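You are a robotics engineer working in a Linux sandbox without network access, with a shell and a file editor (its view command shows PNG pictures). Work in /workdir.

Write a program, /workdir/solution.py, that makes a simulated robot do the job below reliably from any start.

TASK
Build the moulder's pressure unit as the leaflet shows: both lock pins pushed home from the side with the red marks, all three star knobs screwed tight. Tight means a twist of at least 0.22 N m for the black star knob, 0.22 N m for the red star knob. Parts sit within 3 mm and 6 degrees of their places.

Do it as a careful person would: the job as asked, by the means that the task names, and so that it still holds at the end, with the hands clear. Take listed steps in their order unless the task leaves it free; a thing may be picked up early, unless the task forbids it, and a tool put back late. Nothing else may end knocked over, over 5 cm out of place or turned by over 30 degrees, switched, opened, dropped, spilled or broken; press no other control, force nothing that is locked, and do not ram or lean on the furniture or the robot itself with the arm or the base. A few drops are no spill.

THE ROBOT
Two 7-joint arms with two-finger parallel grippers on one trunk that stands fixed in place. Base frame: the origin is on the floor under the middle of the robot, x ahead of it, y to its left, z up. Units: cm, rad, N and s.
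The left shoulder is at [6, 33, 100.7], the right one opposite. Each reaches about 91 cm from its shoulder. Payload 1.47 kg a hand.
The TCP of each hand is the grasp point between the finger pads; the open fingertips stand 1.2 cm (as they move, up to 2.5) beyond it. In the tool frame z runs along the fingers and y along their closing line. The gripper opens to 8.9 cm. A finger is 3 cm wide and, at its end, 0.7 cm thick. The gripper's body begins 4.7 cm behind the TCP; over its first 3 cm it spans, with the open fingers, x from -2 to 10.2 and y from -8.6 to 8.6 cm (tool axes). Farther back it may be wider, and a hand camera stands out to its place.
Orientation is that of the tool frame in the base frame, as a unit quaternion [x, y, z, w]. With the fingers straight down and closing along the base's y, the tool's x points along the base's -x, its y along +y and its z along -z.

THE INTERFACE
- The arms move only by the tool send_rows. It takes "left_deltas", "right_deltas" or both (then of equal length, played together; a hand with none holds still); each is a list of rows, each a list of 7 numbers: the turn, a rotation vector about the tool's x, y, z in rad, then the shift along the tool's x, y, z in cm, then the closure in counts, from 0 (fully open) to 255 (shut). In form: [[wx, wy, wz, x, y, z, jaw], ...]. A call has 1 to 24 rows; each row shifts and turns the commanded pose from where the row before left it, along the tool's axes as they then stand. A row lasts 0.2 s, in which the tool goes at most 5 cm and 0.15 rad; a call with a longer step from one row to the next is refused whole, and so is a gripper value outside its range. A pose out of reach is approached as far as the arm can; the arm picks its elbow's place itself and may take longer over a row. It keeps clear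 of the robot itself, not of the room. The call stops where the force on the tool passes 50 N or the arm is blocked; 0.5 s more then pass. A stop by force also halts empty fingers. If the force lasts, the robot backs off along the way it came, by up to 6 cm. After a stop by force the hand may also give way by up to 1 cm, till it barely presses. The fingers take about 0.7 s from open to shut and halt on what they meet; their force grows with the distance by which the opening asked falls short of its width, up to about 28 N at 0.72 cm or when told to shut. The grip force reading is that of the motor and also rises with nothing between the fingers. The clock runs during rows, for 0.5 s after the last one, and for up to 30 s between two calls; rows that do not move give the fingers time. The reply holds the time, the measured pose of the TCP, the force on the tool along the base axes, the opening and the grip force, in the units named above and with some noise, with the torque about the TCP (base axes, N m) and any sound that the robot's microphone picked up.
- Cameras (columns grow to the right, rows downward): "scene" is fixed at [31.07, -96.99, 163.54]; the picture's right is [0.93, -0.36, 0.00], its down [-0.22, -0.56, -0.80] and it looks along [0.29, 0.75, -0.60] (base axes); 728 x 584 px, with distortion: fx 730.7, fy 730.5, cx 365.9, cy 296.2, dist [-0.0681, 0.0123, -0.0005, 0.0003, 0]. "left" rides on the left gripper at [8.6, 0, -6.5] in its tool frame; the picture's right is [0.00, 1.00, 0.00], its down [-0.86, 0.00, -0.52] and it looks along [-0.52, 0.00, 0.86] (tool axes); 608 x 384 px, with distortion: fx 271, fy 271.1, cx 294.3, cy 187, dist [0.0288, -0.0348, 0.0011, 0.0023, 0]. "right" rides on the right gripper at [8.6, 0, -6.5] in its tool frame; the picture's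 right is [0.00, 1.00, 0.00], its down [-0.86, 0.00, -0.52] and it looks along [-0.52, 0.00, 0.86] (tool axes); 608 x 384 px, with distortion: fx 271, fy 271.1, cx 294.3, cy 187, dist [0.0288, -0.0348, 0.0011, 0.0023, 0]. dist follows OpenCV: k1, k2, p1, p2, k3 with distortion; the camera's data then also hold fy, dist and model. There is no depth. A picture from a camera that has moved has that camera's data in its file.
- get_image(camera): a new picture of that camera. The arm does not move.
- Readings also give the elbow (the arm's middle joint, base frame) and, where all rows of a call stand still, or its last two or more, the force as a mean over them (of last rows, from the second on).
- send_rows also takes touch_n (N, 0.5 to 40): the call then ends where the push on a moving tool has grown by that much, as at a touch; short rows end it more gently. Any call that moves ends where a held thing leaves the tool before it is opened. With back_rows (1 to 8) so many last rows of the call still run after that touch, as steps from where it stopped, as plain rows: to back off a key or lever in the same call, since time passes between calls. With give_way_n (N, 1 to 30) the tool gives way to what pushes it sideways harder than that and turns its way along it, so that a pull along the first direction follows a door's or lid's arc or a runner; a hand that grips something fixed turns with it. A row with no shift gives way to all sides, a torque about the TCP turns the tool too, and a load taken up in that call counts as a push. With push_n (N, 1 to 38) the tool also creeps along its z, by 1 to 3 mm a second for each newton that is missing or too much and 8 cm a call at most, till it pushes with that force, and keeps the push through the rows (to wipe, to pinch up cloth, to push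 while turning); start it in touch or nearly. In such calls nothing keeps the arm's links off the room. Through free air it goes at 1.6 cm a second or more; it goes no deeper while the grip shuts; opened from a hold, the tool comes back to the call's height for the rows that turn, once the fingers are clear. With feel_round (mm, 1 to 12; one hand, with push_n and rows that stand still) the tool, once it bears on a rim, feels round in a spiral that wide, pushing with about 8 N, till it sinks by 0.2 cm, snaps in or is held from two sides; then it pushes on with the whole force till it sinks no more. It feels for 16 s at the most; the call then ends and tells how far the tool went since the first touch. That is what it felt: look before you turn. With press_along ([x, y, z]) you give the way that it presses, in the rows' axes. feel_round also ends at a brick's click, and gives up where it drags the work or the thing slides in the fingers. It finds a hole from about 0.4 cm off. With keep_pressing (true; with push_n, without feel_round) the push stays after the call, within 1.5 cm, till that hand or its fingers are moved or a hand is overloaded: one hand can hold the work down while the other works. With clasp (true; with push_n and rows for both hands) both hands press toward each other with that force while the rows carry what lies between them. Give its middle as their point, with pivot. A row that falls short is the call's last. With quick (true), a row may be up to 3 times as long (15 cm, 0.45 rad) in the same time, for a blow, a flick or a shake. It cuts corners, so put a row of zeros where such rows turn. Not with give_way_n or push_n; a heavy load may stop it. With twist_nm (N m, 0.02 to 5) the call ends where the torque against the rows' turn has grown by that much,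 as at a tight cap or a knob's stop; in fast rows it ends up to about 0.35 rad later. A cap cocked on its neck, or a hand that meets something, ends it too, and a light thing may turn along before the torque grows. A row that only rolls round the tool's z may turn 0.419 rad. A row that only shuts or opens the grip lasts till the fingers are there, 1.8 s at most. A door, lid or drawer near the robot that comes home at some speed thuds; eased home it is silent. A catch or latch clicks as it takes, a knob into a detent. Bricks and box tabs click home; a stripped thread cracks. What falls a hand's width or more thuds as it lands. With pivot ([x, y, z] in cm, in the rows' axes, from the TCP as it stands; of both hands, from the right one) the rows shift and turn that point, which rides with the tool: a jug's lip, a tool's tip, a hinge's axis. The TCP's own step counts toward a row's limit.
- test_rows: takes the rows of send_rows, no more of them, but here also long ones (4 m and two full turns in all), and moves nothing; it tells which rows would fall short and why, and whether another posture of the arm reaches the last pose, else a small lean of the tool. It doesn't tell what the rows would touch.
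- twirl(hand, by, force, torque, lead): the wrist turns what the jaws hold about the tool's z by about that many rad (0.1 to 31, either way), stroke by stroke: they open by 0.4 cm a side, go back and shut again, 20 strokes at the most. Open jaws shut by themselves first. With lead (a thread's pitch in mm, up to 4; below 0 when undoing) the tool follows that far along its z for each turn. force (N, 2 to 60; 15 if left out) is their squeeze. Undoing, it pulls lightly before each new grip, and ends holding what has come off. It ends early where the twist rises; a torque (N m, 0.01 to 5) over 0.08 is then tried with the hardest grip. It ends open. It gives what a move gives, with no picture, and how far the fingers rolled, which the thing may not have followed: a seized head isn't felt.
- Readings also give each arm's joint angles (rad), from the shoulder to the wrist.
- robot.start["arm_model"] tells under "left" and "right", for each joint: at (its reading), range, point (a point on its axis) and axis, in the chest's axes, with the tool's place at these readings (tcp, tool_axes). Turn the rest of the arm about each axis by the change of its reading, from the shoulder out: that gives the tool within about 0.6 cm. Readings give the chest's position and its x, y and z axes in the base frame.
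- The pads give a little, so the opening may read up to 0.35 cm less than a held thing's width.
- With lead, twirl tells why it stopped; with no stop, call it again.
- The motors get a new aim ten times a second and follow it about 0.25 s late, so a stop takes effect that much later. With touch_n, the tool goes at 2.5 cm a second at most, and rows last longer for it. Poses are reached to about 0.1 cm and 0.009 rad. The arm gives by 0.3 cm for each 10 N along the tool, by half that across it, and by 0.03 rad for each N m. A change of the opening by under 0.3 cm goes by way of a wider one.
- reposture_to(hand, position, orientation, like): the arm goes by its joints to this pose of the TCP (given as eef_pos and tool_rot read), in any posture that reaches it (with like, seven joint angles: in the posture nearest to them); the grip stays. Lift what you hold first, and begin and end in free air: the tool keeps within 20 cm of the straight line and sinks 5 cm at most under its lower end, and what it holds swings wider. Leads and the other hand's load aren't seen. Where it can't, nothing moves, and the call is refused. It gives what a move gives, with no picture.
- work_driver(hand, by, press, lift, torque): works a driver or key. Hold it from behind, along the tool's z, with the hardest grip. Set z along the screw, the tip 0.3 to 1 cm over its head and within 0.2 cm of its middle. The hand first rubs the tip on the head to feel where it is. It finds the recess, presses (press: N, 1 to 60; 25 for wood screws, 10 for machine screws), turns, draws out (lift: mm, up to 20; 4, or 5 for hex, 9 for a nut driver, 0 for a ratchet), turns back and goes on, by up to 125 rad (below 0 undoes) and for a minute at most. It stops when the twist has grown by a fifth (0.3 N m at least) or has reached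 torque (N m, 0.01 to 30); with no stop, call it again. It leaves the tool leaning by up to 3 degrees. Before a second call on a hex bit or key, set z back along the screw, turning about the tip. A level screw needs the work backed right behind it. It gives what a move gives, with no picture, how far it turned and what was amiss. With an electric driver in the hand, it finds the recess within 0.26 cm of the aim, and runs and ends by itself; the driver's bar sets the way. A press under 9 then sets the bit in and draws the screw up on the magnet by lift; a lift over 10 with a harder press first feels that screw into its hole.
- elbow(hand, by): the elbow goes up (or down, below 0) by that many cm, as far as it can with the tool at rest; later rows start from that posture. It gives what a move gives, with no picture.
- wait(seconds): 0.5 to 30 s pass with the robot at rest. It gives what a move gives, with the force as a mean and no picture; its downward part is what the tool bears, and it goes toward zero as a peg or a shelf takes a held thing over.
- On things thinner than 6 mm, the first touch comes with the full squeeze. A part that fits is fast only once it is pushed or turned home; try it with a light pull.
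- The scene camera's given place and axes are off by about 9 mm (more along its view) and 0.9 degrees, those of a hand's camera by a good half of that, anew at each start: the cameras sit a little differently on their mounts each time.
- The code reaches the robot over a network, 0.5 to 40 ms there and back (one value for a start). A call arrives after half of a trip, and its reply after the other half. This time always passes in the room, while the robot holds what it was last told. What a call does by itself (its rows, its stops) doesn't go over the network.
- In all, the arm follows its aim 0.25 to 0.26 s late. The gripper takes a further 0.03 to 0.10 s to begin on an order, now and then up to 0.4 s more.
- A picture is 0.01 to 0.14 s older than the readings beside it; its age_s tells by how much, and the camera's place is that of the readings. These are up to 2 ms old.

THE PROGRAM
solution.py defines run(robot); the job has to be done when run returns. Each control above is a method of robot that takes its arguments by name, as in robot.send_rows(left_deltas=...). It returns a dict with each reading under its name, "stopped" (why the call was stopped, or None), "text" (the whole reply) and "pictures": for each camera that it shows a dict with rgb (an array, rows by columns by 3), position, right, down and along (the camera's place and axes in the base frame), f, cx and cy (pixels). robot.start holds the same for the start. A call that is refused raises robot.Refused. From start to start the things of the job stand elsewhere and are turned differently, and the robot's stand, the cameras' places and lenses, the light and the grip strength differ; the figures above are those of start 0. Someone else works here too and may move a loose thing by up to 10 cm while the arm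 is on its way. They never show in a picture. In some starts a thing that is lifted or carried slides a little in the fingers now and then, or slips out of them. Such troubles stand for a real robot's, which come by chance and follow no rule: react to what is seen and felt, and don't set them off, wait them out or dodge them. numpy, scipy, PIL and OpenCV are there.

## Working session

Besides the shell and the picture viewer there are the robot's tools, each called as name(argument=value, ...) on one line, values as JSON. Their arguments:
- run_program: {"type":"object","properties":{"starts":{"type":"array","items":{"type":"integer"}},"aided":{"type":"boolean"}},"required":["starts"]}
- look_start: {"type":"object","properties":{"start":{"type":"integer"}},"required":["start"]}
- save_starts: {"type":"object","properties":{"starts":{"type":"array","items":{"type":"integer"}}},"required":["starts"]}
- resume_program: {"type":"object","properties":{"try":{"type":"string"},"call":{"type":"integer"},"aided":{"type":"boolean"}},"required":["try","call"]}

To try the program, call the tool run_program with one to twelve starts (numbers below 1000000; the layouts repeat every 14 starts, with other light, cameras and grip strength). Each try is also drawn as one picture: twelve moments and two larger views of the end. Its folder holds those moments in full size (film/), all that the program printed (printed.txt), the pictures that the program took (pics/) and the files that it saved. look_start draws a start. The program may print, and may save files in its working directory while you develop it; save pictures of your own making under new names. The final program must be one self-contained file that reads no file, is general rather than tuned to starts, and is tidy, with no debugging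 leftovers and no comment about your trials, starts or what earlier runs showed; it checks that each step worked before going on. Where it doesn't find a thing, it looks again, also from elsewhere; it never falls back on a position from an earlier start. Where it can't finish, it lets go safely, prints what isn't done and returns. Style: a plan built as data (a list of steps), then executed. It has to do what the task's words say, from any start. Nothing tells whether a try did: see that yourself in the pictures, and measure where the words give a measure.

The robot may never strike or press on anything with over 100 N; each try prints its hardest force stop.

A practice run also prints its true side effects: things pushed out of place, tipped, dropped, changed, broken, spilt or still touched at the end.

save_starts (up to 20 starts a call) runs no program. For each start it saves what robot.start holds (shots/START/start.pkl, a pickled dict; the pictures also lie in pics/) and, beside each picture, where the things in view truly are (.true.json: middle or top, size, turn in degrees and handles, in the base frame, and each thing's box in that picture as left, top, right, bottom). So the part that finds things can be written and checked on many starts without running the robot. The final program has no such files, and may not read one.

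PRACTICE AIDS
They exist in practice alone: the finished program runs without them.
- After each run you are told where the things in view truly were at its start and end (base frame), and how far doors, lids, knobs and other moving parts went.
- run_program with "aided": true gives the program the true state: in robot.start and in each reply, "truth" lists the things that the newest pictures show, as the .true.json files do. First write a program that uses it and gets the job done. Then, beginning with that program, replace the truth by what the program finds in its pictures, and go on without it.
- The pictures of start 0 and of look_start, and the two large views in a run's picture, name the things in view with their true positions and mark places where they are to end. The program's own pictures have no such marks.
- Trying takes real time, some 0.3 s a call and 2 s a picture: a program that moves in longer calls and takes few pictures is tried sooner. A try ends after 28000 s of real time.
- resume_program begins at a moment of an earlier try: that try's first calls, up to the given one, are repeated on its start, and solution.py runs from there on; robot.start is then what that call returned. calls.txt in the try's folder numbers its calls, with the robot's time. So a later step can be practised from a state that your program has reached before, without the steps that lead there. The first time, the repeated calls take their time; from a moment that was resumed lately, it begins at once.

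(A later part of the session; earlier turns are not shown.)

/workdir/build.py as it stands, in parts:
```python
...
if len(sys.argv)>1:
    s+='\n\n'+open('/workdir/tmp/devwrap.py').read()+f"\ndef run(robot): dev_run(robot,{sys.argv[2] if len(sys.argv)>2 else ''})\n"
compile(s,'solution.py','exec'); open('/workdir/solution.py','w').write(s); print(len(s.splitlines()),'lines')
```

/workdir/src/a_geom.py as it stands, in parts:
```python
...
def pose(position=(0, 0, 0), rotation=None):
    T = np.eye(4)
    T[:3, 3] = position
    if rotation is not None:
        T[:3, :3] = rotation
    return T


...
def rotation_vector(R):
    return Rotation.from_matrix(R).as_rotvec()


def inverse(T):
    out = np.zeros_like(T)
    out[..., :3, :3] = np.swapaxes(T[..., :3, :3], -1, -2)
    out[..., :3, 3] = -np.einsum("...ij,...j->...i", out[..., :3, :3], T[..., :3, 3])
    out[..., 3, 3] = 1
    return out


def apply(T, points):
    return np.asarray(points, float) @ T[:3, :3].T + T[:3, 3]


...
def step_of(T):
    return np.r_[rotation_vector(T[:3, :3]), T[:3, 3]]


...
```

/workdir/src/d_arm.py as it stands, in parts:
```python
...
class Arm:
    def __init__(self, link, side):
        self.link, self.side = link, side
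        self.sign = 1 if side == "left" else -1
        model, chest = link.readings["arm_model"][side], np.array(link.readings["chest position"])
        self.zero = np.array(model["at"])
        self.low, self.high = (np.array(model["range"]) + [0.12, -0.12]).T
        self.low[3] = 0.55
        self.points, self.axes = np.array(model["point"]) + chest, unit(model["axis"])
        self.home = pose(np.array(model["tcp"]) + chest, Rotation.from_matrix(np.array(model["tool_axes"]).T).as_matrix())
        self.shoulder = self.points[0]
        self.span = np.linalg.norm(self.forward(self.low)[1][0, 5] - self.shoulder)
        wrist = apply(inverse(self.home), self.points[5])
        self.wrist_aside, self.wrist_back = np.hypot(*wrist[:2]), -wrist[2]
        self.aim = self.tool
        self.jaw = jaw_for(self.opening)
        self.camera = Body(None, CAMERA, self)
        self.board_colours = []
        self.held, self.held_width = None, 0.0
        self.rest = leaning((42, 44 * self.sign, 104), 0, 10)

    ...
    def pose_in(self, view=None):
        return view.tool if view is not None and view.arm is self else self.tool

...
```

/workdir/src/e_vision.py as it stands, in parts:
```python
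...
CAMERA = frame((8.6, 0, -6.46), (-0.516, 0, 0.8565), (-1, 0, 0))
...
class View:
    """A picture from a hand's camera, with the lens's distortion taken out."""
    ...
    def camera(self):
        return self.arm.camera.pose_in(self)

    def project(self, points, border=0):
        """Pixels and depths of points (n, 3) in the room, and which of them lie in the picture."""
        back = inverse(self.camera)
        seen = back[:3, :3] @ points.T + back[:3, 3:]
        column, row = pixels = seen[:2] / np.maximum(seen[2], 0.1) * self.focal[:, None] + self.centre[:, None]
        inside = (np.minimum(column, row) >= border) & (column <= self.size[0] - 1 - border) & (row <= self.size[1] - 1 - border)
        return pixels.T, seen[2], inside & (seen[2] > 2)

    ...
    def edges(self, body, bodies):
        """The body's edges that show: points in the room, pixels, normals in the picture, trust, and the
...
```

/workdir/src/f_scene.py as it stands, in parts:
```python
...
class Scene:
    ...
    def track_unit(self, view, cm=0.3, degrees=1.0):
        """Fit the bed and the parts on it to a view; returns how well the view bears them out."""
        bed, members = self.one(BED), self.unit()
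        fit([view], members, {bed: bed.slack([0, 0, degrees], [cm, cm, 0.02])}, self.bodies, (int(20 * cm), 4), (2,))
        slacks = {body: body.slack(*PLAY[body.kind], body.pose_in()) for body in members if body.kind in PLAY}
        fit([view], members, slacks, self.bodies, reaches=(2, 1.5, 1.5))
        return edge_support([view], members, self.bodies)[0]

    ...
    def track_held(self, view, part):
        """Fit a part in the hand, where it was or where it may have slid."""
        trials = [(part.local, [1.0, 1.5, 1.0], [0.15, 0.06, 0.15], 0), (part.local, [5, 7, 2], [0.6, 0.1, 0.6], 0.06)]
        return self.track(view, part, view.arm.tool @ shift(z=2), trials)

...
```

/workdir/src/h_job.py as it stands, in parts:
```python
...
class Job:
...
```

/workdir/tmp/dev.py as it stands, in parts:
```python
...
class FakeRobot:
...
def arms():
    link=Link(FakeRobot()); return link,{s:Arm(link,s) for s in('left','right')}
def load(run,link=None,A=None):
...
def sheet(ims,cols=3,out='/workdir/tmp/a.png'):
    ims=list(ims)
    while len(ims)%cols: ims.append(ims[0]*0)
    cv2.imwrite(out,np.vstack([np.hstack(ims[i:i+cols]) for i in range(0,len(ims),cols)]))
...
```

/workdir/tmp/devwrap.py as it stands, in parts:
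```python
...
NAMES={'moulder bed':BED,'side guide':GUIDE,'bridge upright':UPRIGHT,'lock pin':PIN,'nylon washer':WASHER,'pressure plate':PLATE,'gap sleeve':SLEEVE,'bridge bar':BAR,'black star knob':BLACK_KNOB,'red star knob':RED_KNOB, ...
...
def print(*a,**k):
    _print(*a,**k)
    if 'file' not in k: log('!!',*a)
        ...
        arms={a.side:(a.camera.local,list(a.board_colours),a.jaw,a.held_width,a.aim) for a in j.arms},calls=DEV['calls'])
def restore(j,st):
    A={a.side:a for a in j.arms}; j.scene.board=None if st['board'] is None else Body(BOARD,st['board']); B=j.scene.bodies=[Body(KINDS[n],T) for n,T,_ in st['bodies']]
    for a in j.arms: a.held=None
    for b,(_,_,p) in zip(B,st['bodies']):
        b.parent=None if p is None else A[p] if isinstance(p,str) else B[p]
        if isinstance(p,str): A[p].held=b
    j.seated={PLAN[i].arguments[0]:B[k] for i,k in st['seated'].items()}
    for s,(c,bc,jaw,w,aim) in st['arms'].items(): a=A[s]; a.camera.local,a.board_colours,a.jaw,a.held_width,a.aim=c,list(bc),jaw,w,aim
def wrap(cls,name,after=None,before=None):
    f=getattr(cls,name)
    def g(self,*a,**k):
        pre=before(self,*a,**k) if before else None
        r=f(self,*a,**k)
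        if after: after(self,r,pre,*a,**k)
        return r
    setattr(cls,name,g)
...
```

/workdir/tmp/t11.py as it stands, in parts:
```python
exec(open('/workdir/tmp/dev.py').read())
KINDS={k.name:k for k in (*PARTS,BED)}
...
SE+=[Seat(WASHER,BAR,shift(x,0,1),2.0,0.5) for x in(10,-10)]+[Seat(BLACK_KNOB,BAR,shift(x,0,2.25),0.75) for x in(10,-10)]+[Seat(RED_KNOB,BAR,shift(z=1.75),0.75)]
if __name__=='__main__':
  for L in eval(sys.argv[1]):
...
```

```bash
cd /workdir && cat runs/015_start2/log.txt; echo; cat runs/015_start5/log.txt
```

```text
[0 0s] == 0 look over the table real 0
[51 69s]   search black star knob #15 0.50 (array([ 71.9 , -35.88,  74.84]), 'err[ 0.05 -0.05 -0.03] t50/49')
[51 69s] == 1 stand upright 1 real 121
[51 69s]  pick upright left 0.0 at [ 59.47 -14.49  75.  ] (20,0 h-48) (20,0 h-36)
[57 99s]   search upright #16 0.79 (array([ 59.48, -14.55,  75.01]), 'err[ 0.01 -0.    0.06] t1/0 y0.2')
[61 105s]   picked 2.59
[66 111s]   unit #17 0.93 moved [-0.16 -0.05 -0.03 -0.02] err[ 0.08  0.04 -0.05] t0/0 y-0.1
[66 111s]   held #17 0.85 d[-0.13 -0.01 -0.03] r[-0.2 -0.8 -0.1] err[-0.02  0.07 -0.11] t1/1 y-0.1 open 2.59
[68 117s]    touch 4 short [ 0.02 -0.02  0.48] F [ 0.1  1.  -1.1]
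[68 117s]   press_in True off [ 0.02 -0.02  0.08] F [ 0.1  1.  -1.1] M [0.04 0.01 0.01]
[72 120s]   unit #18 0.85 moved [ 0.1   0.03  0.01 -0.  ] err[ 0.1   0.02 -0.05] t0/0 y-0.0
[72 120s]   placed #18 0.75 d[-0.    0.03  0.02] r[-0.1  0.3 -0.1] err[-0.06  0.07  0.02] t0/0 y-0.2
[72 120s] == 2 stand upright 2 real 181
[72 120s]  pick upright right 0.0 at [ 59.48 -20.97  74.99] (20,-0 h-13) (20,0 h-16)
[79 130s]   search upright #19 0.92 (array([ 59.45, -20.94,  74.94]), 'err[-0.07  0.06 -0.01] t0/0 y0.0')
[83 136s]   picked 1.8
[88 143s]   unit #20 0.90 moved [0.13 0.04 0.02 0.03] err[ 0.14 -0.01 -0.02] t0/0 y0.1
[88 143s]   held #20 0.86 d[-0.11 -0.   -0.01] r[-0.5  0.8 -0.3] err[-0.08 -0.08 -0.14] t1/0 y-0.1 open 1.8
[90 146s]    touch 4 short [-0.02 -0.01  2.82] F [-0.8  0.5  0.1]
[91 165s]    felt: moved [-0.12 -0.17 -2.56]
[91 165s]   press_in True off [-0.14 -0.18 -0.14] F [-3.8  7.5  6.3] M [0.35 0.14 0.11]
[95 168s]   unit #21 0.88 moved [ 0.1  -0.01 -0.02  0.01] err[ 0.12  0.09 -0.01] t0/0 y0.2
[95 168s]   placed #21 0.78 d[-0.07 -0.04 -0.04] r[ 0.4 -0.3 -0.2] err[-0.01 -0.02 -0.  ] t1/0 y-0.0
[95 168s] == 3 push in lock pin 1 real 274
[95 168s]  pick lock pin right 0.4 at [ 58.26 -26.98  76.31] (10,-0 h-6) (10,0 h-0)
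[101 178s]   search lock pin #22 0.89 (array([ 58.19, -26.96,  76.26]), 'err[-0.06  0.04 -0.03] t90/90')
[105 185s]   picked 1.4
[110 193s]   unit #23 0.79 moved [-0.45 -0.14 -0.22 -0.03] err[ 0.06  0.03 -0.04] t0/0 y-0.2
[110 193s]   held #23 0.84 d[-0.1  -0.01  0.27] r[-0.   2.7  0.2] err[-0.06  0.01  0.03] t87/90 open 1.4
[113 195s]   unit #24 0.62 moved [ 0.01  0.    0.   -0.  ] err[ 0.06  0.03 -0.04] t0/0 y-0.2
[113 195s]   held #24 0.00 d[0. 0. 0.] r[ 0.  0. -0.] err[-0.07  0.01  0.03] t90/88 open 1.4
[115 199s]   press_in True off [-0.02  0.06  0.05] F [-1.3 -1.9  0.9] M [ 0.01 -0.05 -0.03]
[121 205s]   unit #25 0.85 moved [ 0.06 -0.01 -0.01 -0.01] err[ 0.05  0.03 -0.05] t0/0 y-0.2
[124 211s]    touch 8 short [-0.5  -0.24 -0.14] F [-1.   0.  -0.1]
[127 214s]   unit #26 0.87 moved [ 0.05 -0.01  0.    0.  ] err[ 0.04  0.04 -0.05] t0/0 y-0.1
[127 214s]   placed #26 0.31 d[-0.1   0.02 -0.04] r[-0.7 -0.   0.2] err[ 0.03  0.13 -0.04] t91/90
[131 218s]   unit #27 0.88 moved [ 0.05  0.04  0.01 -0.01] err[ 0.07  0.01 -0.06] t0/0 y-0.1
[131 218s]   placed #27 0.24 d[-0.14  0.01 -0.  ] r[-0.1 -0.   0.3] err[ 0.04  0.14 -0.01] t90/90
[134 222s]   unit #28 0.87 moved [-0.1  -0.01  0.04 -0.02] err[ 0.1   0.04 -0.08] t0/0 y-0.2
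[134 222s]   placed #28 0.82 d[-0.06 -0.1  -0.01] r[ 0.3 -0.  -0. ] err[-0.01  0.04 -0.04] t90/90
[134 222s] == 4 push in lock pin 2 real 364
[134 222s]  pick lock pin right 0.6 at [ 58.28 -31.97  76.37] (10,0 h-1) (10,0 h-18)
[139 229s]   search lock pin #29 0.91 (array([ 57.81, -32.05,  76.33]), 'err[-0.04  0.05  0.02] t90/90')
[143 235s]   picked 1.39
[148 244s]   unit #30 0.88 moved [ 0.15  0.02 -0.04  0.07] err[ 0.08  0.1  -0.01] t0/0 y-0.0
[148 244s]   held #30 0.83 d[ 0.02 -0.01  0.04] r[-0.   0.5  0.2] err[-0.13  0.   -0.02] t89/90 open 1.39
[150 248s]   press_in True off [-0.01 -0.08 -0.04] F [-0.5 -0.2  0.3] M [-0.01  0.01 -0.02]
[157 257s]   unit #31 0.88 moved [-0.09  0.02 -0.03  0.02] err[0.07 0.07 0.01] t0/0 y-0.1
[160 265s]    touch 8 short [-0.51 -0.22  0.03] F [-1.2 -0.3  0.7]
[163 267s]   unit #32 0.91 moved [ 0.09 -0.03  0.02 -0.01] err[ 0.08  0.11 -0.  ] t0/0 y-0.1
[163 267s]   placed #32 0.25 d[-0.    0.01 -0.  ] r[-0. -0.  0.] err[-0.04  0.04  0.05] t90/90
[167 271s]   unit #33 0.90 moved [-0.08  0.02 -0.01 -0.06] err[ 0.08  0.09 -0.06] t0/0 y-0.1
[167 271s]   placed #33 0.80 d[-0.    0.01  0.  ] r[0.1 0.  0.3] err[-0.02  0.03 -0.  ] t90/90
[167 271s] == 5 put on side guide 1 real 443
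[167 271s]  pick side guide left 0.7 at [61.3  31.5  74.98] (20,0 h-18) (20,0 h55)
[172 278s]   search side guide #34 0.95 (array([61.21, 31.58, 75.  ]), 'err[-0.    0.07 -0.01] t0/0 y0.5')
[176 284s]   picked 1.59
[181 298s]   unit #35 0.88 moved [ 0.03 -0.04 -0.06 -0.01] err[ 0.    0.1  -0.08] t0/0 y-0.1
[181 298s]   held #35 0.74 d[-0.1   0.   -0.02] r[ 0.   1.1 -0.2] err[-0.07 -0.03 -0.01] t1/0 y0.8 open 1.59
[183 302s]    touch 4 short [-0.   -0.04  0.64] F [-0.2 -2.9 -1.4]
[183 302s]   press_in True off [-0.   -0.04  0.24] F [-0.2 -2.9 -1.4] M [-0.04 -0.11  0.  ]
[187 306s]   unit #36 0.86 moved [-0.01  0.03 -0.    0.  ] err[ 0.01  0.08 -0.08] t0/0 y-0.1
[187 306s]   placed #36 0.88 d[0.01 0.09 0.11] r[-0.   0.5 -0. ] err[0.01 0.01 0.03] t0/0 y-0.1
[187 306s] == 6 put on side guide 2 real 491
[187 306s]  pick side guide left 0.9 at [76.81 35.14 74.98] (20,0 h83) (20,0 h48)
[193 313s]   search side guide #37 0.93 (array([76.71, 35.03, 74.98]), 'err[ 0.01  0.04 -0.03] t0/0 y0.2')
[197 320s]   picked 1.6
[202 329s]   unit #38 0.82 moved [-0.02  0.05  0.    0.04] err[ 0.04  0.03 -0.04] t0/0 y-0.1
[202 329s]   held #38 0.73 d[-0.08 -0.02  0.05] r[ 0.  -1.4  0.1] err[-0.02 -0.03 -0.18] t1/1 y0.5 open 1.6
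[204 333s]    touch 4 short [-0.02  0.04  0.43] F [-2.   1.6  1.2]
[204 333s]   press_in True off [-0.02  0.04  0.03] F [-2.   1.6  1.2] M [ 0.05  0.16 -0.03]
[208 336s]   unit #39 0.84 moved [-0.   -0.    0.02 -0.  ] err[ 0.05  0.04 -0.04] t0/0 y-0.1
[208 336s]   placed #39 0.81 d[-0.03  0.06 -0.  ] r[-0.3 -0.1  0.3] err[-0.01 -0.01 -0.05] t0/0 y0.2
[210 341s] end real 539

[0 0s] == 0 look over the table real 0
[52 68s] == 1 stand upright 1 real 114
[52 68s]  pick upright left 0.0 at [ 59.46 -15.95  74.99] (20,0 h-48) (20,0 h22)
[58 90s]   search upright #16 0.84 (array([ 59.48, -15.91,  75.  ]), 'err[-0.02  0.09  0.05] t0/0 y0.1')
[62 97s]   picked 2.62
[67 104s]   unit #17 0.94 moved [ 0.1  -0.13 -0.04 -0.04] err[-0.12  0.06 -0.07] t0/0 y0.3
[67 104s]   held #17 0.86 d[-0.    0.05  0.15] r[0.2 0.6 0.1] err[-0.18 -0.11 -0.07] t1/0 y0.3 open 2.62
[69 109s]    touch 4 short [ 0.07 -0.03  0.39] F [0.4 0.7 0.8]
[69 109s]   press_in True off [ 0.07 -0.03 -0.01] F [0.4 0.7 0.8] M [-0.03 -0.03 -0.02]
[73 113s]   unit #18 0.81 moved [-0.16  0.11  0.02  0.05] err[-0.02  0.09 -0.02] t0/0 y0.2
[73 113s]   placed #18 0.89 d[-0.04  0.   -0.04] r[-0.2  0.6 -0.1] err[-0.04 -0.06 -0.  ] t1/0 y0.1
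[73 113s] == 2 stand upright 2 real 171
[73 113s]  pick upright left 0.0 at [59.45 -9.51 74.96] (20,0 h-51) (20,0 h30)
[79 120s]   search upright #19 0.81 (array([59.49, -9.42, 74.97]), 'err[-0.03  0.07  0.02] t0/0 y0.3')
[83 127s]   picked 2.59
[88 134s]   unit #20 0.96 moved [-0.04 -0.01 -0.01 -0.06] err[-0.02  0.09 -0.05] t0/0 y0.1
[88 134s]   held #20 0.91 d[-0.02  0.05 -0.01] r[-0.2 -0.3  0.1] err[-0.11 -0.06 -0.01] t0/0 y-0.1 open 2.59
[90 136s]    touch 4 short [0.13 0.04 3.12] F [-1.4 -0.6 -0.1]
[91 153s]    felt: moved [ 0.1  -0.11 -0.11]
[92 154s]   press_in False off [ 0.05 -0.03  3.46] F [ 0.4  0.6 -0.6] M [0.01 0.02 0.02]
[95 156s]   unit #21 0.95 moved [-0.01  0.01 -0.01  0.02] err[-0.    0.08 -0.04] t0/0 y0.1
[95 156s]   held #21 0.94 d[-0.14  0.01  0.03] r[0.4 5.4 0.1] err[-0.17 -0.11 -0.14] t6/5 y0.3 open 2.59
[98 158s]   unit #22 0.94 moved [ 0.01  0.01  0.01 -0.  ] err[ 0.    0.09 -0.04] t0/0 y0.1
[98 158s]   held #22 0.84 d[-0.02  0.    0.02] r[-0.   0.  -0.1] err[-0.21 -0.09 -0.13] t0/1 y0.3 open 2.59
[100 163s]    touch 4 short [-0.01 -0.04  0.28] F [-1.2 -0.1 -0.1]
[100 163s]   press_in True off [-0.01 -0.04 -0.12] F [-1.2 -0.1 -0.1] M [-0.01  0.01  0.01]
[104 167s]   unit #23 0.93 moved [ 0.01 -0.01 -0.01 -0.  ] err[-0.    0.08 -0.04] t0/0 y0.2
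[104 167s]   placed #23 0.85 d[-0.08  0.02  0.01] r[-0.  -0.5 -0. ] err[-0.11 -0.06  0.02] t0/0 y0.1
[104 167s] == 3 push in lock pin 1 real 279
[104 167s]  pick lock pin left 3.0 at [ 58.21 -21.97  76.36] (0,-15 h-135) (-0,-15 h-65)
[110 177s]   search lock pin #24 0.91 (array([ 58.27, -21.92,  76.31]), 'err[ 0.02 -0.    0.01] t90/90')
[114 183s]   picked 1.43
[119 193s]   unit #25 0.96 moved [ 0.14 -0.02  0.15  0.01] err[-0.04  0.23 -0.03] t0/0 y0.3
[119 193s]   held #25 0.63 d[-0.4   0.08  0.2 ] r[-0.  -0.8 -0.6] err[ 0.02  0.43 -0.22] t89/91 open 1.43
[122 195s]   unit #26 0.94 moved [ 0.12 -0.01 -0.    0.  ] err[-0.05  0.22 -0.03] t0/0 y0.4
[122 195s]   held #26 0.68 d[-0.02  0.01  0.02] r[ 0.   0.  -0.2] err[-0.04  0.37 -0.3 ] t90/90 open 1.43
[124 198s]    touch 4 short [ 0.25 -2.15  0.09] F [-0.2 -0.5 -0.6]
[125 210s]    stop: stopped in row 3 (left hand): it sank and bears again, or is held from two sides; the commanded pose is now the measured one
[125 210s]    felt: moved [-0.43  3.95 -0.47]
[125 210s]   press_in True off [-0.18  1.8  -0.38] F [ 0.4 -1.4  0.3] M [-0.03  0.04 -0.03]
[131 216s]   unit #27 0.86 moved [-0.22  0.04 -0.08  0.08] err[-0.    0.15  0.05] t0/0 y0.2
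[137 225s]   unit #28 0.88 moved [-0.01 -0.    0.03  0.01] err[-0.01  0.08  0.06] t0/0 y0.2
[137 225s]   placed #28 0.95 d[-0.05 -0.02 -0.03] r[ 0.1 -0.  -0.2] err[0.   0.08 0.08] t90/90
[137 225s] == 4 push in lock pin 2 real 387
[137 225s]  pick lock pin right 0.5 at [ 58.23 -27.01  76.33] (10,-0 h-6) (10,0 h58)
[144 237s]   search lock pin #29 0.93 (array([ 58.23, -27.  ,  76.33]), 'err[-0.02 -0.    0.  ] t91/90')
[148 243s]   picked 1.4
[153 252s]   unit #30 0.93 moved [-0.09 -0.18  0.06 -0.05] err[0.01 0.11 0.02] t0/0 y0.1
[153 252s]   held #30 0.61 d[0.14 0.01 0.22] r[-0.   0.6  0.1] err[-0.02  0.11  0.05] t90/91 open 1.4
[155 257s]   press_in True off [ 0.03 -0.1  -0.02] F [-0.2 -0.9  2.2] M [0.08 0.   0.  ]
[162 269s]   unit #31 0.87 moved [-0.18  0.04  0.02  0.02] err[0.04 0.13 0.04] t0/0 y-0.1
[165 275s]    touch 8 short [ 0.01 -0.68  0.01] F [ 0.4 -1.6 -1.1]
[168 278s]   unit #32 0.90 moved [ 0.08  0.01 -0.01 -0.02] err[0.06 0.12 0.02] t0/0 y0.0
[168 278s]   placed #32 0.97 d[-0.02 -0.04 -0.03] r[ 0.1 -0.  -0.1] err[0.06 0.03 0.04] t90/90
[168 278s] == 5 put on side guide 1 real 469
[168 278s]  pick side guide left 0.7 at [63.48 59.49 73.98] (20,1 h19) (20,0 h-70)
[174 288s]   search side guide #33 0.92 (array([63.49, 59.38, 74.03]), 'err[-0.02 -0.02  0.02] t0/0 y-0.2')
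[178 294s]   picked 1.61
[183 306s]   unit #34 0.84 moved [ 0.09 -0.07 -0.01 -0.02] err[-0.01  0.11  0.  ] t0/0 y0.1
[183 306s]   held #34 0.75 d[ 0.05  0.04 -0.08] r[ 0.1  0.2 -0. ] err[-0.06 -0.    0.08] t0/0 y-0.2 open 1.61
[185 310s]    touch 4 short [-0.01  0.01  0.49] F [ 0.7 -0.6  1.5]
[185 310s]   press_in True off [-0.01  0.01  0.09] F [ 0.7 -0.6  1.5] M [-0.02 -0.02  0.  ]
[189 314s]   unit #35 0.82 moved [-0.04 -0.02 -0.03 -0.01] err[-0.03  0.08 -0.01] t0/0 y0.0
[189 314s]   placed #35 0.80 d[0.03 0.02 0.03] r[ 0.7 -0.1 -0. ] err[0.01 0.03 0.02] t1/0 y0.0
[189 314s] == 6 put on side guide 2 real 522
[189 314s]  pick side guide left 0.9 at [78.2  35.7  75.06] (20,0 h77) (20,0 h-66)
[194 322s]   search side guide #36 0.93 (array([78.19, 35.63, 75.03]), 'err[ 0.09 -0.07  0.02] t0/0 y-0.3')
[198 328s]   picked 1.6
[203 343s]   unit #37 0.82 moved [-0.02  0.06  0.04 -0.01] err[ 0.03  0.13 -0.02] t0/0 y0.0
[203 343s]   held #37 0.68 d[-0.07  0.05  0.12] r[ 0.1 -1.5  0. ] err[-0.09  0.02 -0.11] t2/0 y0.0 open 1.6
[205 347s]    touch 4 short [-0.06 -0.07  0.55] F [ 0.5 -0.4  0.8]
[205 347s]   press_in True off [-0.06 -0.07  0.15] F [ 0.5 -0.4  0.8] M [0.01 0.02 0.  ]
[209 350s]   unit #38 0.87 moved [ 0.01  0.01 -0.03  0.01] err[ 0.04  0.1  -0.01] t0/0 y0.0
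[209 350s]   placed #38 0.84 d[-0.04  0.04  0.02] r[ 0.1 -0.2 -0. ] err[-0.01  0.   -0.01] t0/0 y0.0
[210 353s] end real 578
```

```bash
cd /workdir && cat tmp/dev.py; ls runs/015_start1 runs/015_start1/pics | head -60
```

```text
import pickle,sys,glob,time,os
os.environ.setdefault('OMP_NUM_THREADS','1')
for f in sorted(glob.glob('/workdir/src/*.py')): exec(compile(open(f).read(),f,'exec'))
np.set_printoptions(precision=2,suppress=True,linewidth=170)
RUNS={int(r.split('start')[1])%14:r for r in sorted(glob.glob('/workdir/runs/01[34]_start*'))}
START0=pickle.load(open('/workdir/shots/0/start.pkl','rb'))
class FakeRobot:
    start=START0
    class Refused(Exception): pass
def arms():
    link=Link(FakeRobot()); return link,{s:Arm(link,s) for s in('left','right')}
def load(run,link=None,A=None):
    if A is None: link,A=arms()
    P=pickle.load(open(run+'/pics.pkl','rb')); V=[]
    for p in P:
        if p['cam'] not in A: V.append(None); continue
        link.readings[p['cam']+'_opening']=p['open'+p['cam']]
        v=View(p,A[p['cam']]); v.tag=p['tag']; v.p=p; V.append(v)
    truth={}
    for p in P:
        for t in p.get('truth') or []: truth[t['name'],tuple(np.round(t['centre']))]=t
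    return A,V,list(truth.values())
def draw(v,seen,bodies=(),s=2):
    im=cv2.resize(v.p['rgb'][...,::-1],None,fx=s,fy=s,interpolation=cv2.INTER_CUBIC)
    for b in seen:
        for u in v.edges(b,bodies)[1]: cv2.circle(im,tuple(np.round(((u+.5)*s-.5)*16).astype(int)),14,(0,255,255),-1,cv2.LINE_AA,4)
    return im
def sheet(ims,cols=3,out='/workdir/tmp/a.png'):
    ims=list(ims)
    while len(ims)%cols: ims.append(ims[0]*0)
    cv2.imwrite(out,np.vstack([np.hstack(ims[i:i+cols]) for i in range(0,len(ims),cols)]))
NAMES={'moulder bed':BED,'side guide':GUIDE,'bridge upright':UPRIGHT,'lock pin':PIN,'nylon washer':WASHER,'pressure plate':PLATE,'gap sleeve':SLEEVE,'bridge bar':BAR,'black star knob':BLACK_KNOB,'red star knob':RED_KNOB,'blue parts board':BOARD}
def against(body,truth):
    T=body.pose_in(); P=apply(T,body.kind.skin); c=apply(T,body.kind.shape.middle)
    ts=[t for t in truth if NAMES.get(t['name']) is body.kind]
    if not ts: return np.full(3,9.),0,0,0
    t=min(ts,key=lambda t:np.linalg.norm(t['centre']-c)); e=c-t['centre']
    tilt=angle_between(T[:3,2],Z); yaw=(yaw_of(T)-t['yaw']+90)%180-90
    if body.kind in(PIN,SLEEVE,WASHER,BLACK_KNOB,RED_KNOB): yaw=0
    return e,tilt,t['tilt'],yaw
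runs/015_start1:
calls.txt
film
film.png
log.txt
pics
pics.pkl
printed.txt
solution.py
states.pkl

runs/015_start1/pics:
000_left.json
000_left.png
000_right.json
000_right.png
000_scene.json
000_scene.png
006_left.json
006_left.png
009_left.json
009_left.png
013_left.json
013_left.png
017_left.json
017_left.png
020_left.json
020_left.png
024_left.json
024_left.png
028_left.json
028_left.png
031_left.json
031_left.png
038_right.json
038_right.png
041_right.json
041_right.png
045_right.json
045_right.png
048_right.json
048_right.png
052_right.json
052_right.png
055_right.json
055_right.png
059_right.json
059_right.png
062_right.json
062_right.png
070_left.json
070_left.png
082_left.json
082_left.png
085_left.json
085_left.png
093_left.json
093_left.png
101_right.json
101_right.png
```

```bash
cd /workdir
cat > tmp/rp.py <<'EOF'
import os,sys
exec(open('/workdir/tmp/dev.py').read())
KINDS={k.name:k for k in NAMES.values()}
src=open('/workdir/tmp/devwrap.py').read()
exec(src[src.index('def restore'):src.index('def wrap')])
def pics(run):
    out=[]
    with open(f'/workdir/runs/{run}/pics.pkl','rb') as f:
        while True:
            try: out.append(pickle.load(f))
            except EOFError: return out
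def at(p,state=None):
    """job as it was when picture p was taken, and the view"""
    j=Job(FakeRobot()); link=j.arms[0].link; link.readings.update(p['readings']); restore(j,state or p['state'])
    return j,view_of(j,p)
def view_of(j,p):
    q=dict(p); q['rgb']=cv2.imdecode(p['rgb'],1); arm=[a for a in j.arms if a.side==p['cam']][0]
    keep=dict(arm.link.readings); arm.link.readings.update(p['readings']); v=View(q,arm); v.p=q; arm.link.readings.update(keep); return v
EOF
cat > tmp/show.py <<'EOF'
exec(open('/workdir/tmp/rp.py').read())
P=pics(sys.argv[1]); ims=[]
for n in sys.argv[2:]:
    raw=n.endswith('r'); nxt=n.endswith('n'); n=int(n.rstrip('rn')); j,v=at(P[n],P[n+1]['state'] if nxt else None)
    im=cv2.resize(np.clip(v.image,0,255).astype(np.uint8)[...,::-1],None,fx=1.5,fy=1.5,interpolation=cv2.INTER_CUBIC); s=1.5
    if not raw:
      for b in j.scene.bodies:
        for u in v.edges(b,j.scene.bodies)[1]: cv2.circle(im,tuple(np.round(((u+.5)*s-.5)*16).astype(int)),12,(0,255,255),-1,cv2.LINE_AA,4)
    cv2.putText(im,f'#{n}',(5,20),0,0.7,(255,255,255),2); ims.append(im)
sheet(ims,min(2,len(ims)))
EOF
export OMP_NUM_THREADS=1 OPENBLAS_NUM_THREADS=1; python tmp/show.py 015_start1 24 25; cp tmp/a.png tmp/b.png;  python tmp/show.py 015_start2 23 24
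```

```text
(no output)
```

View /workdir/tmp/b.png

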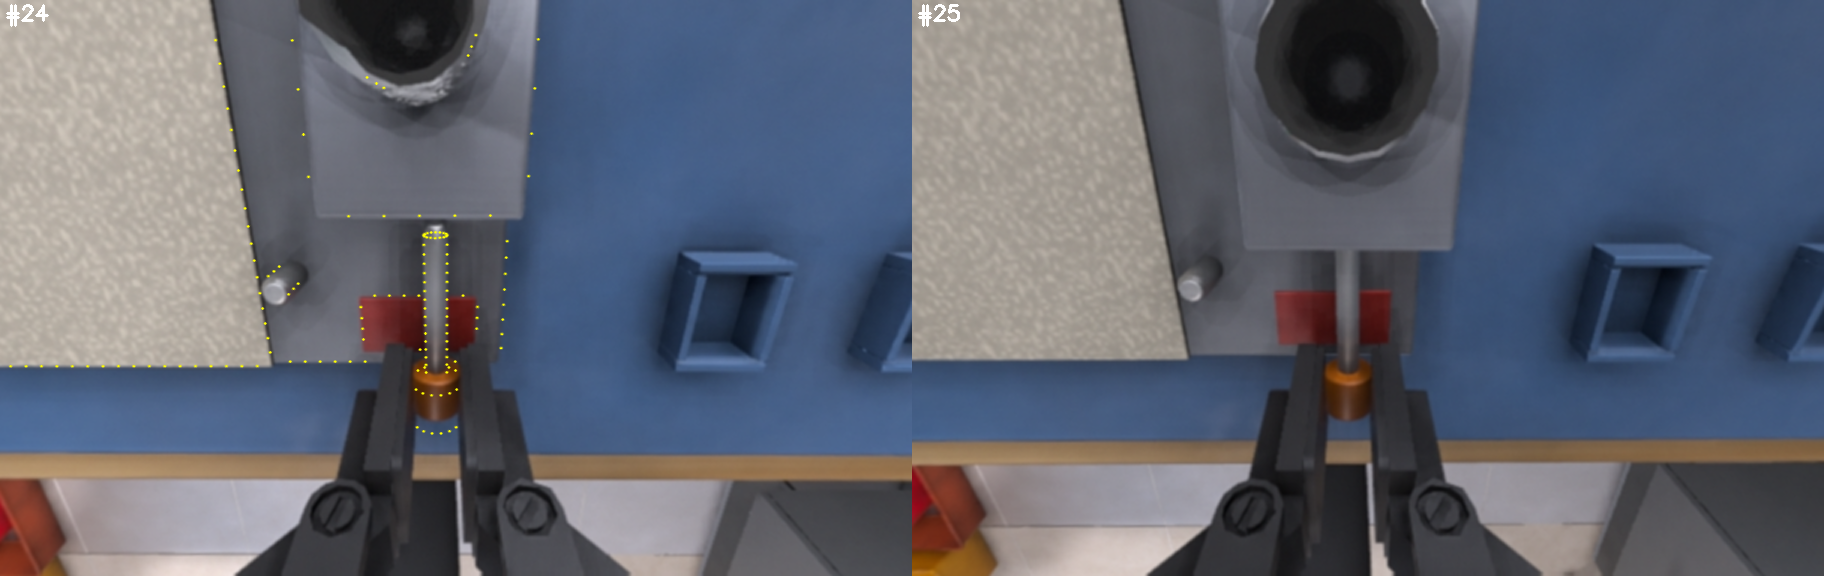

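View /workdir/tmp/a.png

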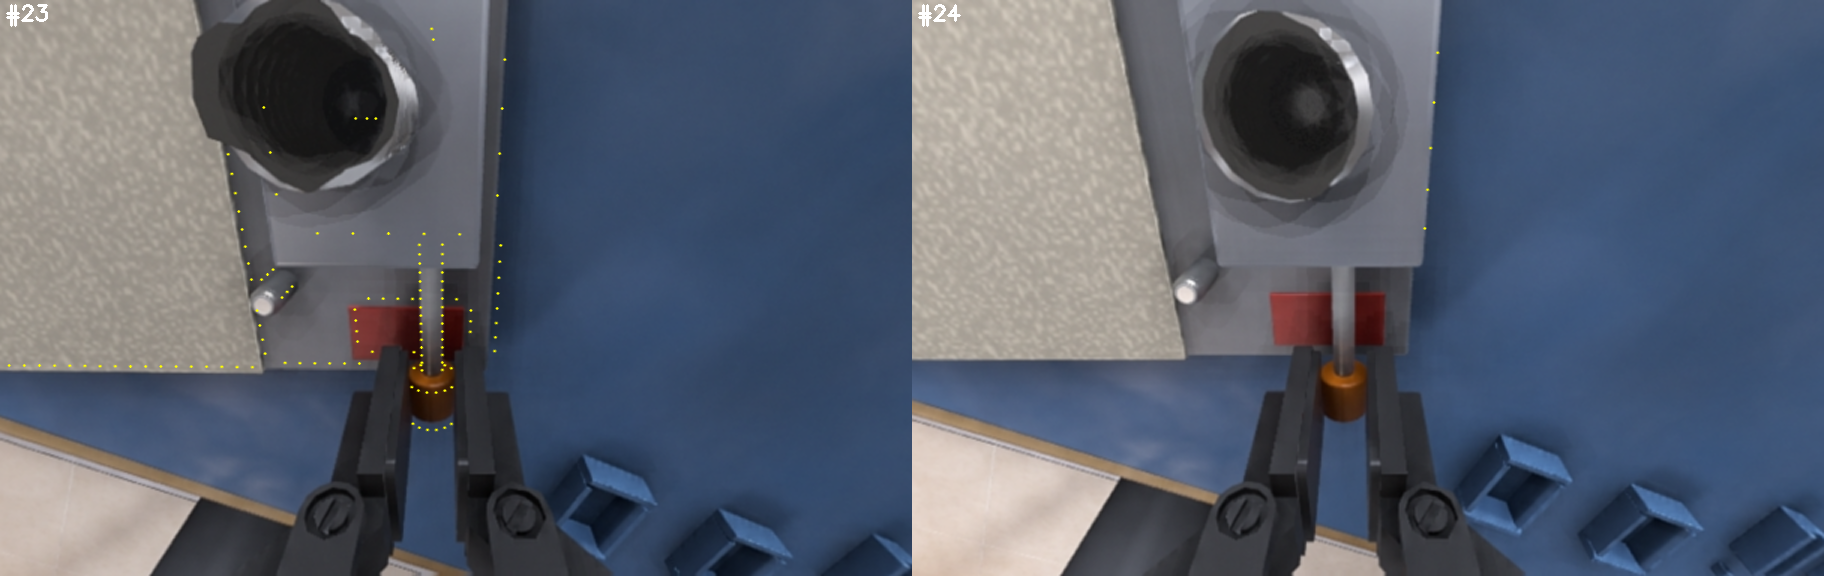

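```bash
cd /workdir && export OMP_NUM_THREADS=1 OPENBLAS_NUM_THREADS=1; cat > tmp/zoom.py <<'EOF'
exec(open('/workdir/tmp/rp.py').read())
def crop(j,v,bodies,centre,half=(75,95),s=3,label=''):
    c=v.project(np.array([centre]))[0][0]; x0,y0=np.round(c-half).astype(int)
    M=np.array([[s,0,-(x0-.5)*s-.5],[0,s,-(y0-.5)*s-.5]],float)
    im=cv2.warpAffine(np.clip(v.image*1.25,0,255).astype(np.uint8)[...,::-1],M,(2*half[0]*s,2*half[1]*s),flags=cv2.INTER_CUBIC)
    for b in bodies:
        for u in v.edges(b,j.scene.bodies)[1]: cv2.circle(im,tuple(np.round((M@np.r_[u,1])*16).astype(int)),14,(0,255,255),-1,cv2.LINE_AA,4)
    cv2.putText(im,label,(5,20),0,0.6,(255,255,255),2); return im
if __name__=='__main__':
    ims=[]
    for a in sys.argv[1:]:
        run,n=a.split(':'); P=pics(run); n=int(n)
        for st in (P[n]['state'],P[n+1]['state']):
            j,v=at(P[n]); arm=v.arm; part=arm.held
            if st is not P[n]['state']:
                j.scene.track_unit(v); j.scene.track_held(v,part)
            ims.append(crop(j,v,[part],apply(part.pose_in(v),part.kind.shape.middle),label=a))
    sheet(ims,4)
EOF
python tmp/zoom.py 015_start1:17 015_start0:23 015_start5:25 015_start1:24
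```

```text
(no output)
```

View /workdir/tmp/a.png

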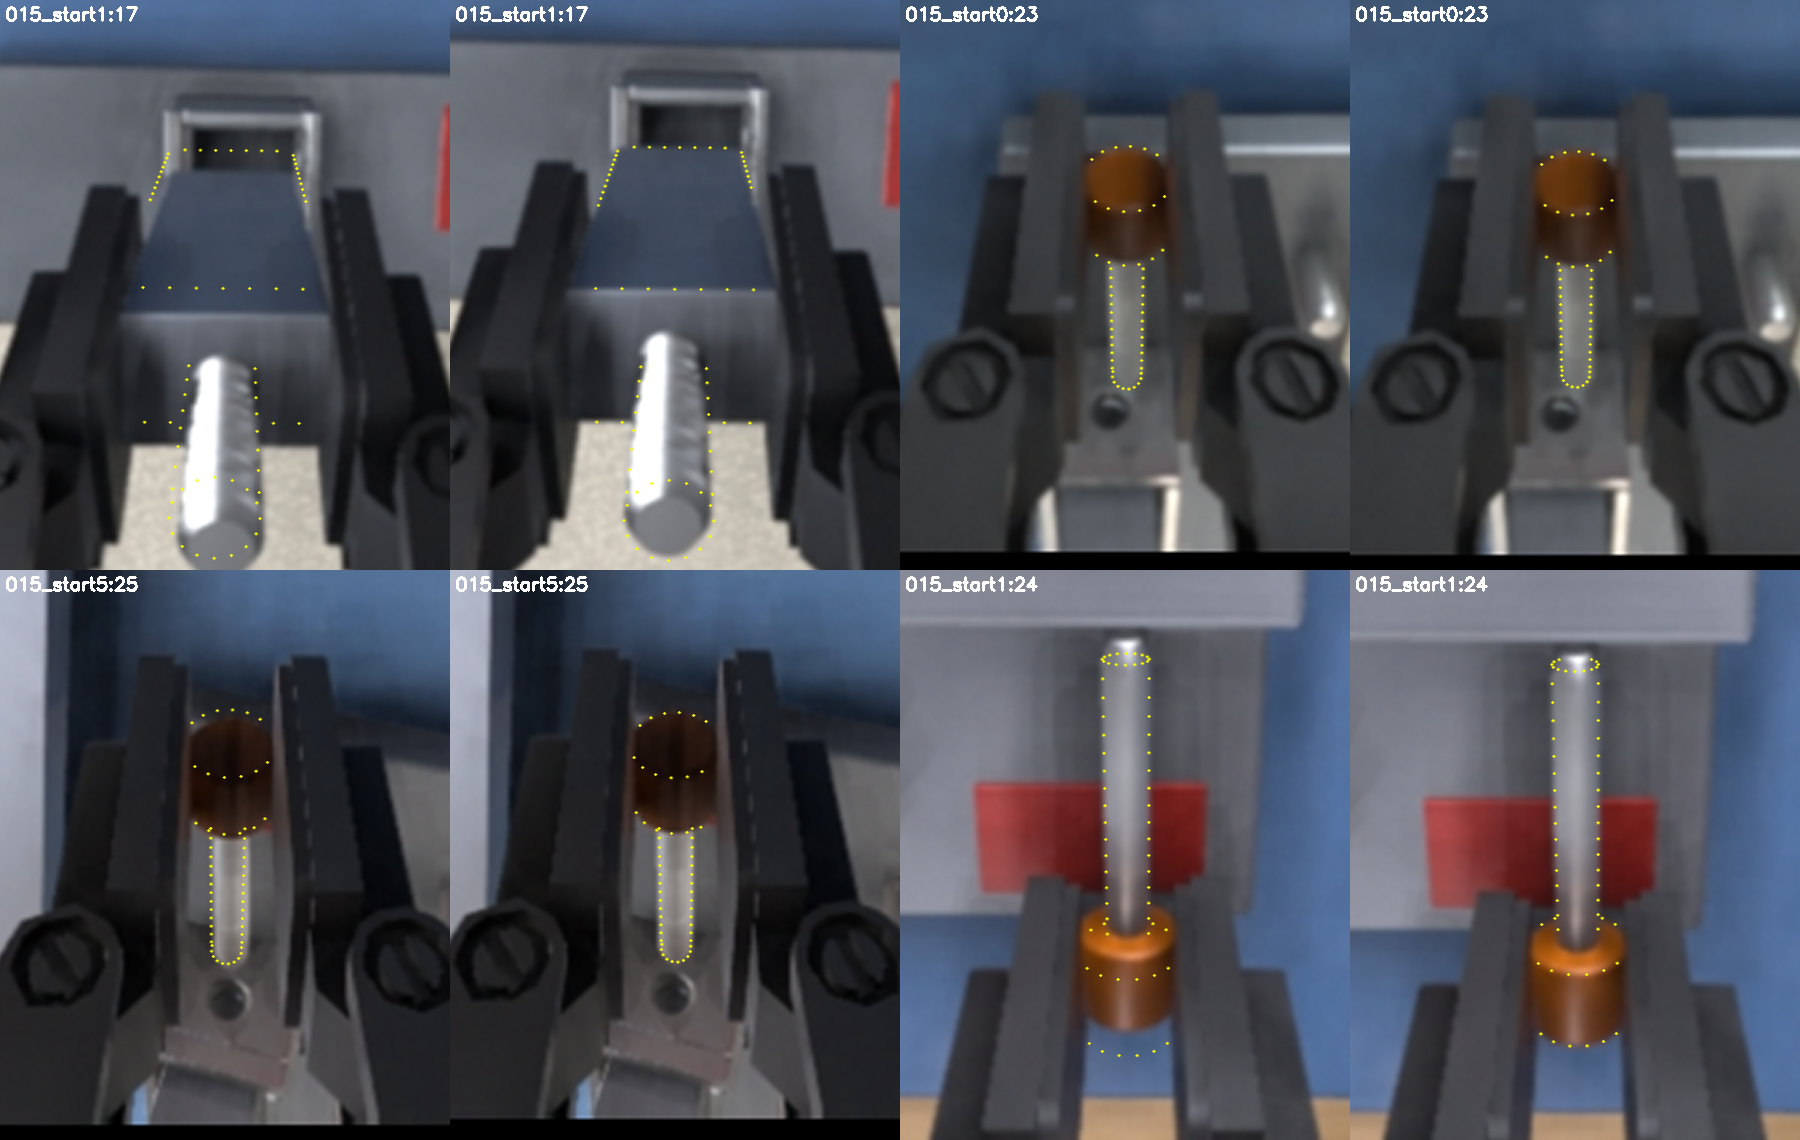

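```bash
cd /workdir && export OMP_NUM_THREADS=1 OPENBLAS_NUM_THREADS=1; cat > tmp/t13.py <<'EOF'
exec(open('/workdir/tmp/rp.py').read())
P=pics('015_start1')
for n in (16,17,18):
    print(n,[ {k:v for k,v in t.items() if k!='box'} for t in P[n]['truth'] if t['name'] in('bridge upright','moulder bed')])
    r=P[n]['readings']; print(r['left_eef_pos'],r['left_tool_rot'],P[n]['position'],P[n].get('age_s'))
    j,v=at(P[n]); print(step_of(inverse(v.tool)@v.arm.tool), step_of(inverse(CAMERA)@v.arm.camera.local)*np.r_[[57.3]*3,1,1,1])
print({k:v for k,v in P[17].items() if k not in('rgb','truth','readings','state')})
EOF
python tmp/t13.py; sed -n 58,70p runs/015_start1/calls.txt | cut -c1-250
```

```text
16 [{'name': 'moulder bed', 'centre': [65.4, 4.5, 77.0], 'size': [24.0, 15.1, 4.0], 'yaw': -90.0, 'tilt': 0, 'foot_top_z': [75.0, 79.0]}, {'name': 'bridge upright', 'centre': [59.5, -14.5, 80.2], 'size': [1.8, 2.6, 10.5], 'yaw': -90.0, 'tilt': 0, 'foot_top_z': [75.0, 85.5]}, {'name': 'bridge upright', 'centre': [59.5, -21.0, 80.2], 'size': [1.8, 2.6, 10.5], 'yaw': -90.0, 'tilt': 0, 'foot_top_z': [75.0, 85.5]}]
[59.64, -12.22, 87.77] [0.697, -0.695, 0.121, 0.128] [ 59.75 -18.25  96.78] 0.045
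[-0.    0.    0.   -0.17  0.02 -0.09] [-0.04  0.6  -0.69  0.18  0.82 -0.57]
17 [{'name': 'moulder bed', 'centre': [65.4, 4.5, 77.0], 'size': [24.0, 15.1, 4.0], 'yaw': -90.0, 'tilt': 0, 'foot_top_z': [75.0, 79.0]}, {'name': 'bridge upright', 'centre': [65.7, -5.0, 85.5], 'size': [1.8, 2.6, 10.5], 'yaw': -90.0, 'tilt': 1, 'foot_top_z': [80.3, 90.8]}, {'name': 'bridge upright', 'centre': [59.5, -21.0, 80.2], 'size': [1.8, 2.6, 10.5], 'yaw': -90.0, 'tilt': 0, 'foot_top_z': [75.0, 85.5]}]
[65.69, -4.71, 87.35] [0.698, -0.695, 0.126, 0.122] [ 65.69 -10.78  96.34] 0.025
[-0.    0.    0.   -0.19  0.01 -0.1 ] [-0.04  0.6  -0.69  0.18  0.82 -0.57]
18 [{'name': 'moulder bed', 'centre': [65.4, 4.5, 77.0], 'size': [24.0, 15.1, 4.0], 'yaw': -90.0, 'tilt': 0, 'foot_top_z': [75.0, 79.0]}, {'name': 'bridge upright', 'centre': [65.7, -5.7, 85.5], 'size': [1.8, 2.6, 10.5], 'yaw': -90.0, 'tilt': 0, 'foot_top_z': [80.3, 90.8]}, {'name': 'bridge upright', 'centre': [59.5, -21.0, 80.2], 'size': [1.8, 2.6, 10.5], 'yaw': -90.0, 'tilt': 0, 'foot_top_z': [75.0, 85.5]}]
[65.66, -5.42, 87.34] [-0.694, 0.697, -0.128, -0.127] [ 65.64 -11.4   96.38] 0.036
[-0.    0.    0.   -0.17  0.02 -0.1 ] [-0.04  0.6  -0.69  0.18  0.82 -0.57]
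{'position': array([ 65.69, -10.78,  96.34]), 'right': array([-1.  , -0.01, -0.01]), 'down': array([-0.01,  0.98,  0.19]), 'along': array([ 0.  ,  0.19, -0.98]), 'f': 271.0, 'cx': 294.3, 'cy': 187.0, 'fy': 271.1, 'dist': array([ 0.03, -0.03,  0.  ,  0.  ,  0.  ]), 'model': 'radial', 'age_s': 0.025, 'cam': 'left'}
58 91.8 s get_image
59 93.7 s send_rows
60 95.4 s send_rows
61 96.5 s send_rows
62 97.8 s send_rows
63 99.2 s send_rows
64 100.9 s reposture_to
65 103.4 s send_rows
66 104.5 s wait
67 104.5 s get_image
68 105.4 s send_rows
69 106.4 s wait
70 106.5 s get_image
```

```bash
cd /workdir && export OMP_NUM_THREADS=1 OPENBLAS_NUM_THREADS=1; cat > tmp/t14.py <<'EOF'
exec(open('/workdir/tmp/rp.py').read())
for s in range(14):
    st=pickle.load(open(f'/workdir/shots/{s}/start.pkl','rb')); o=[]
    for side in('left','right'):
        p=st['pictures'][side]; T=pose(st[side+'_eef_pos'],Rotation.from_quat(st[side+'_tool_rot']).as_matrix())
        C=pose(p['position'],np.column_stack([p['right'],p['down'],p['along']])); M=inverse(T)@C
        o.append(np.r_[np.degrees(rotation_vector(M[:3,:3]@CAMERA[:3,:3].T)),M[:3,3]-CAMERA[:3,3]])
    print(s,*o,st['chest position'])
print(repr(p['right'].tolist()),p['position'].tolist(),st['left_tool_rot'])
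EOF
python tmp/t14.py
```

```text
0 [-0.02 -0.15 -0.    0.03 -0.02  0.02] [-0.   -0.07  0.06  0.03  0.05  0.01] [0.01, 0.01, 100.71]
1 [-0.02 -0.16 -0.06  0.23  0.02  0.13] [-0.02 -0.16 -0.07  0.02 -0.03  0.02] [-0.0, -0.0, 100.7]
2 [-0.01 -0.08 -0.02  0.05 -0.02 -0.01] [-0.02 -0.04 -0.   -0.01  0.02  0.01] [-0.01, -0.0, 100.69]
3 [-0.03 -0.11  0.04  0.01 -0.01 -0.01] [-0.02 -0.1   0.04  0.07  0.04  0.  ] [0.0, 0.01, 100.7]
4 [ 0.02 -0.14 -0.04  0.03 -0.07  0.02] [ 0.06 -0.16 -0.02  0.01  0.03  0.  ] [0.0, -0.0, 100.69]
5 [-0.01 -0.01  0.03  0.02  0.02 -0.01] [-0.03 -0.03  0.03  0.03 -0.02 -0.01] [-0.0, -0.0, 100.7]
6 [-0.11 -0.04 -0.05  0.02 -0.01  0.03] [-0.1  -0.08 -0.01  0.06  0.02  0.01] [0.02, 0.01, 100.7]
7 [ 0.03 -0.   -0.05 -0.02  0.01  0.03] [ 0.06 -0.03 -0.05  0.06  0.    0.02] [-0.0, -0.0, 100.7]
8 [-0.08 -0.08 -0.08 -0.01  0.02  0.02] [-0.06 -0.04 -0.06  0.01 -0.05 -0.02] [-0.01, -0.02, 100.7]
9 [ 0.04 -0.06  0.12  0.01  0.02 -0.03] [ 0.05 -0.06  0.15  0.04  0.01 -0.01] [0.0, 0.02, 100.7]
10 [-0.   -0.07  0.   -0.02 -0.02  0.02] [ 0.01 -0.03  0.04  0.02  0.05  0.  ] [-0.01, 0.02, 100.69]
11 [-0.06 -0.11 -0.02  0.03  0.    0.01] [-0.04 -0.15 -0.01  0.04 -0.02  0.02] [-0.01, 0.0, 100.69]
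12 [-0.1  -0.09  0.07  0.02  0.01  0.02] [-0.06 -0.04  0.02  0.01  0.   -0.01] [-0.02, 0.02, 100.71]
13 [-0.03 -0.04 -0.01  0.    0.01 -0.01] [-0.03 -0.04 -0.02  0.04 -0.02 -0.01] [-0.01, 0.01, 100.71]
[-0.0004, 1.0, 0.0006] [35.4, -67.9, 105.56] [0.0, 1.0, 0.0, 0.0]
```

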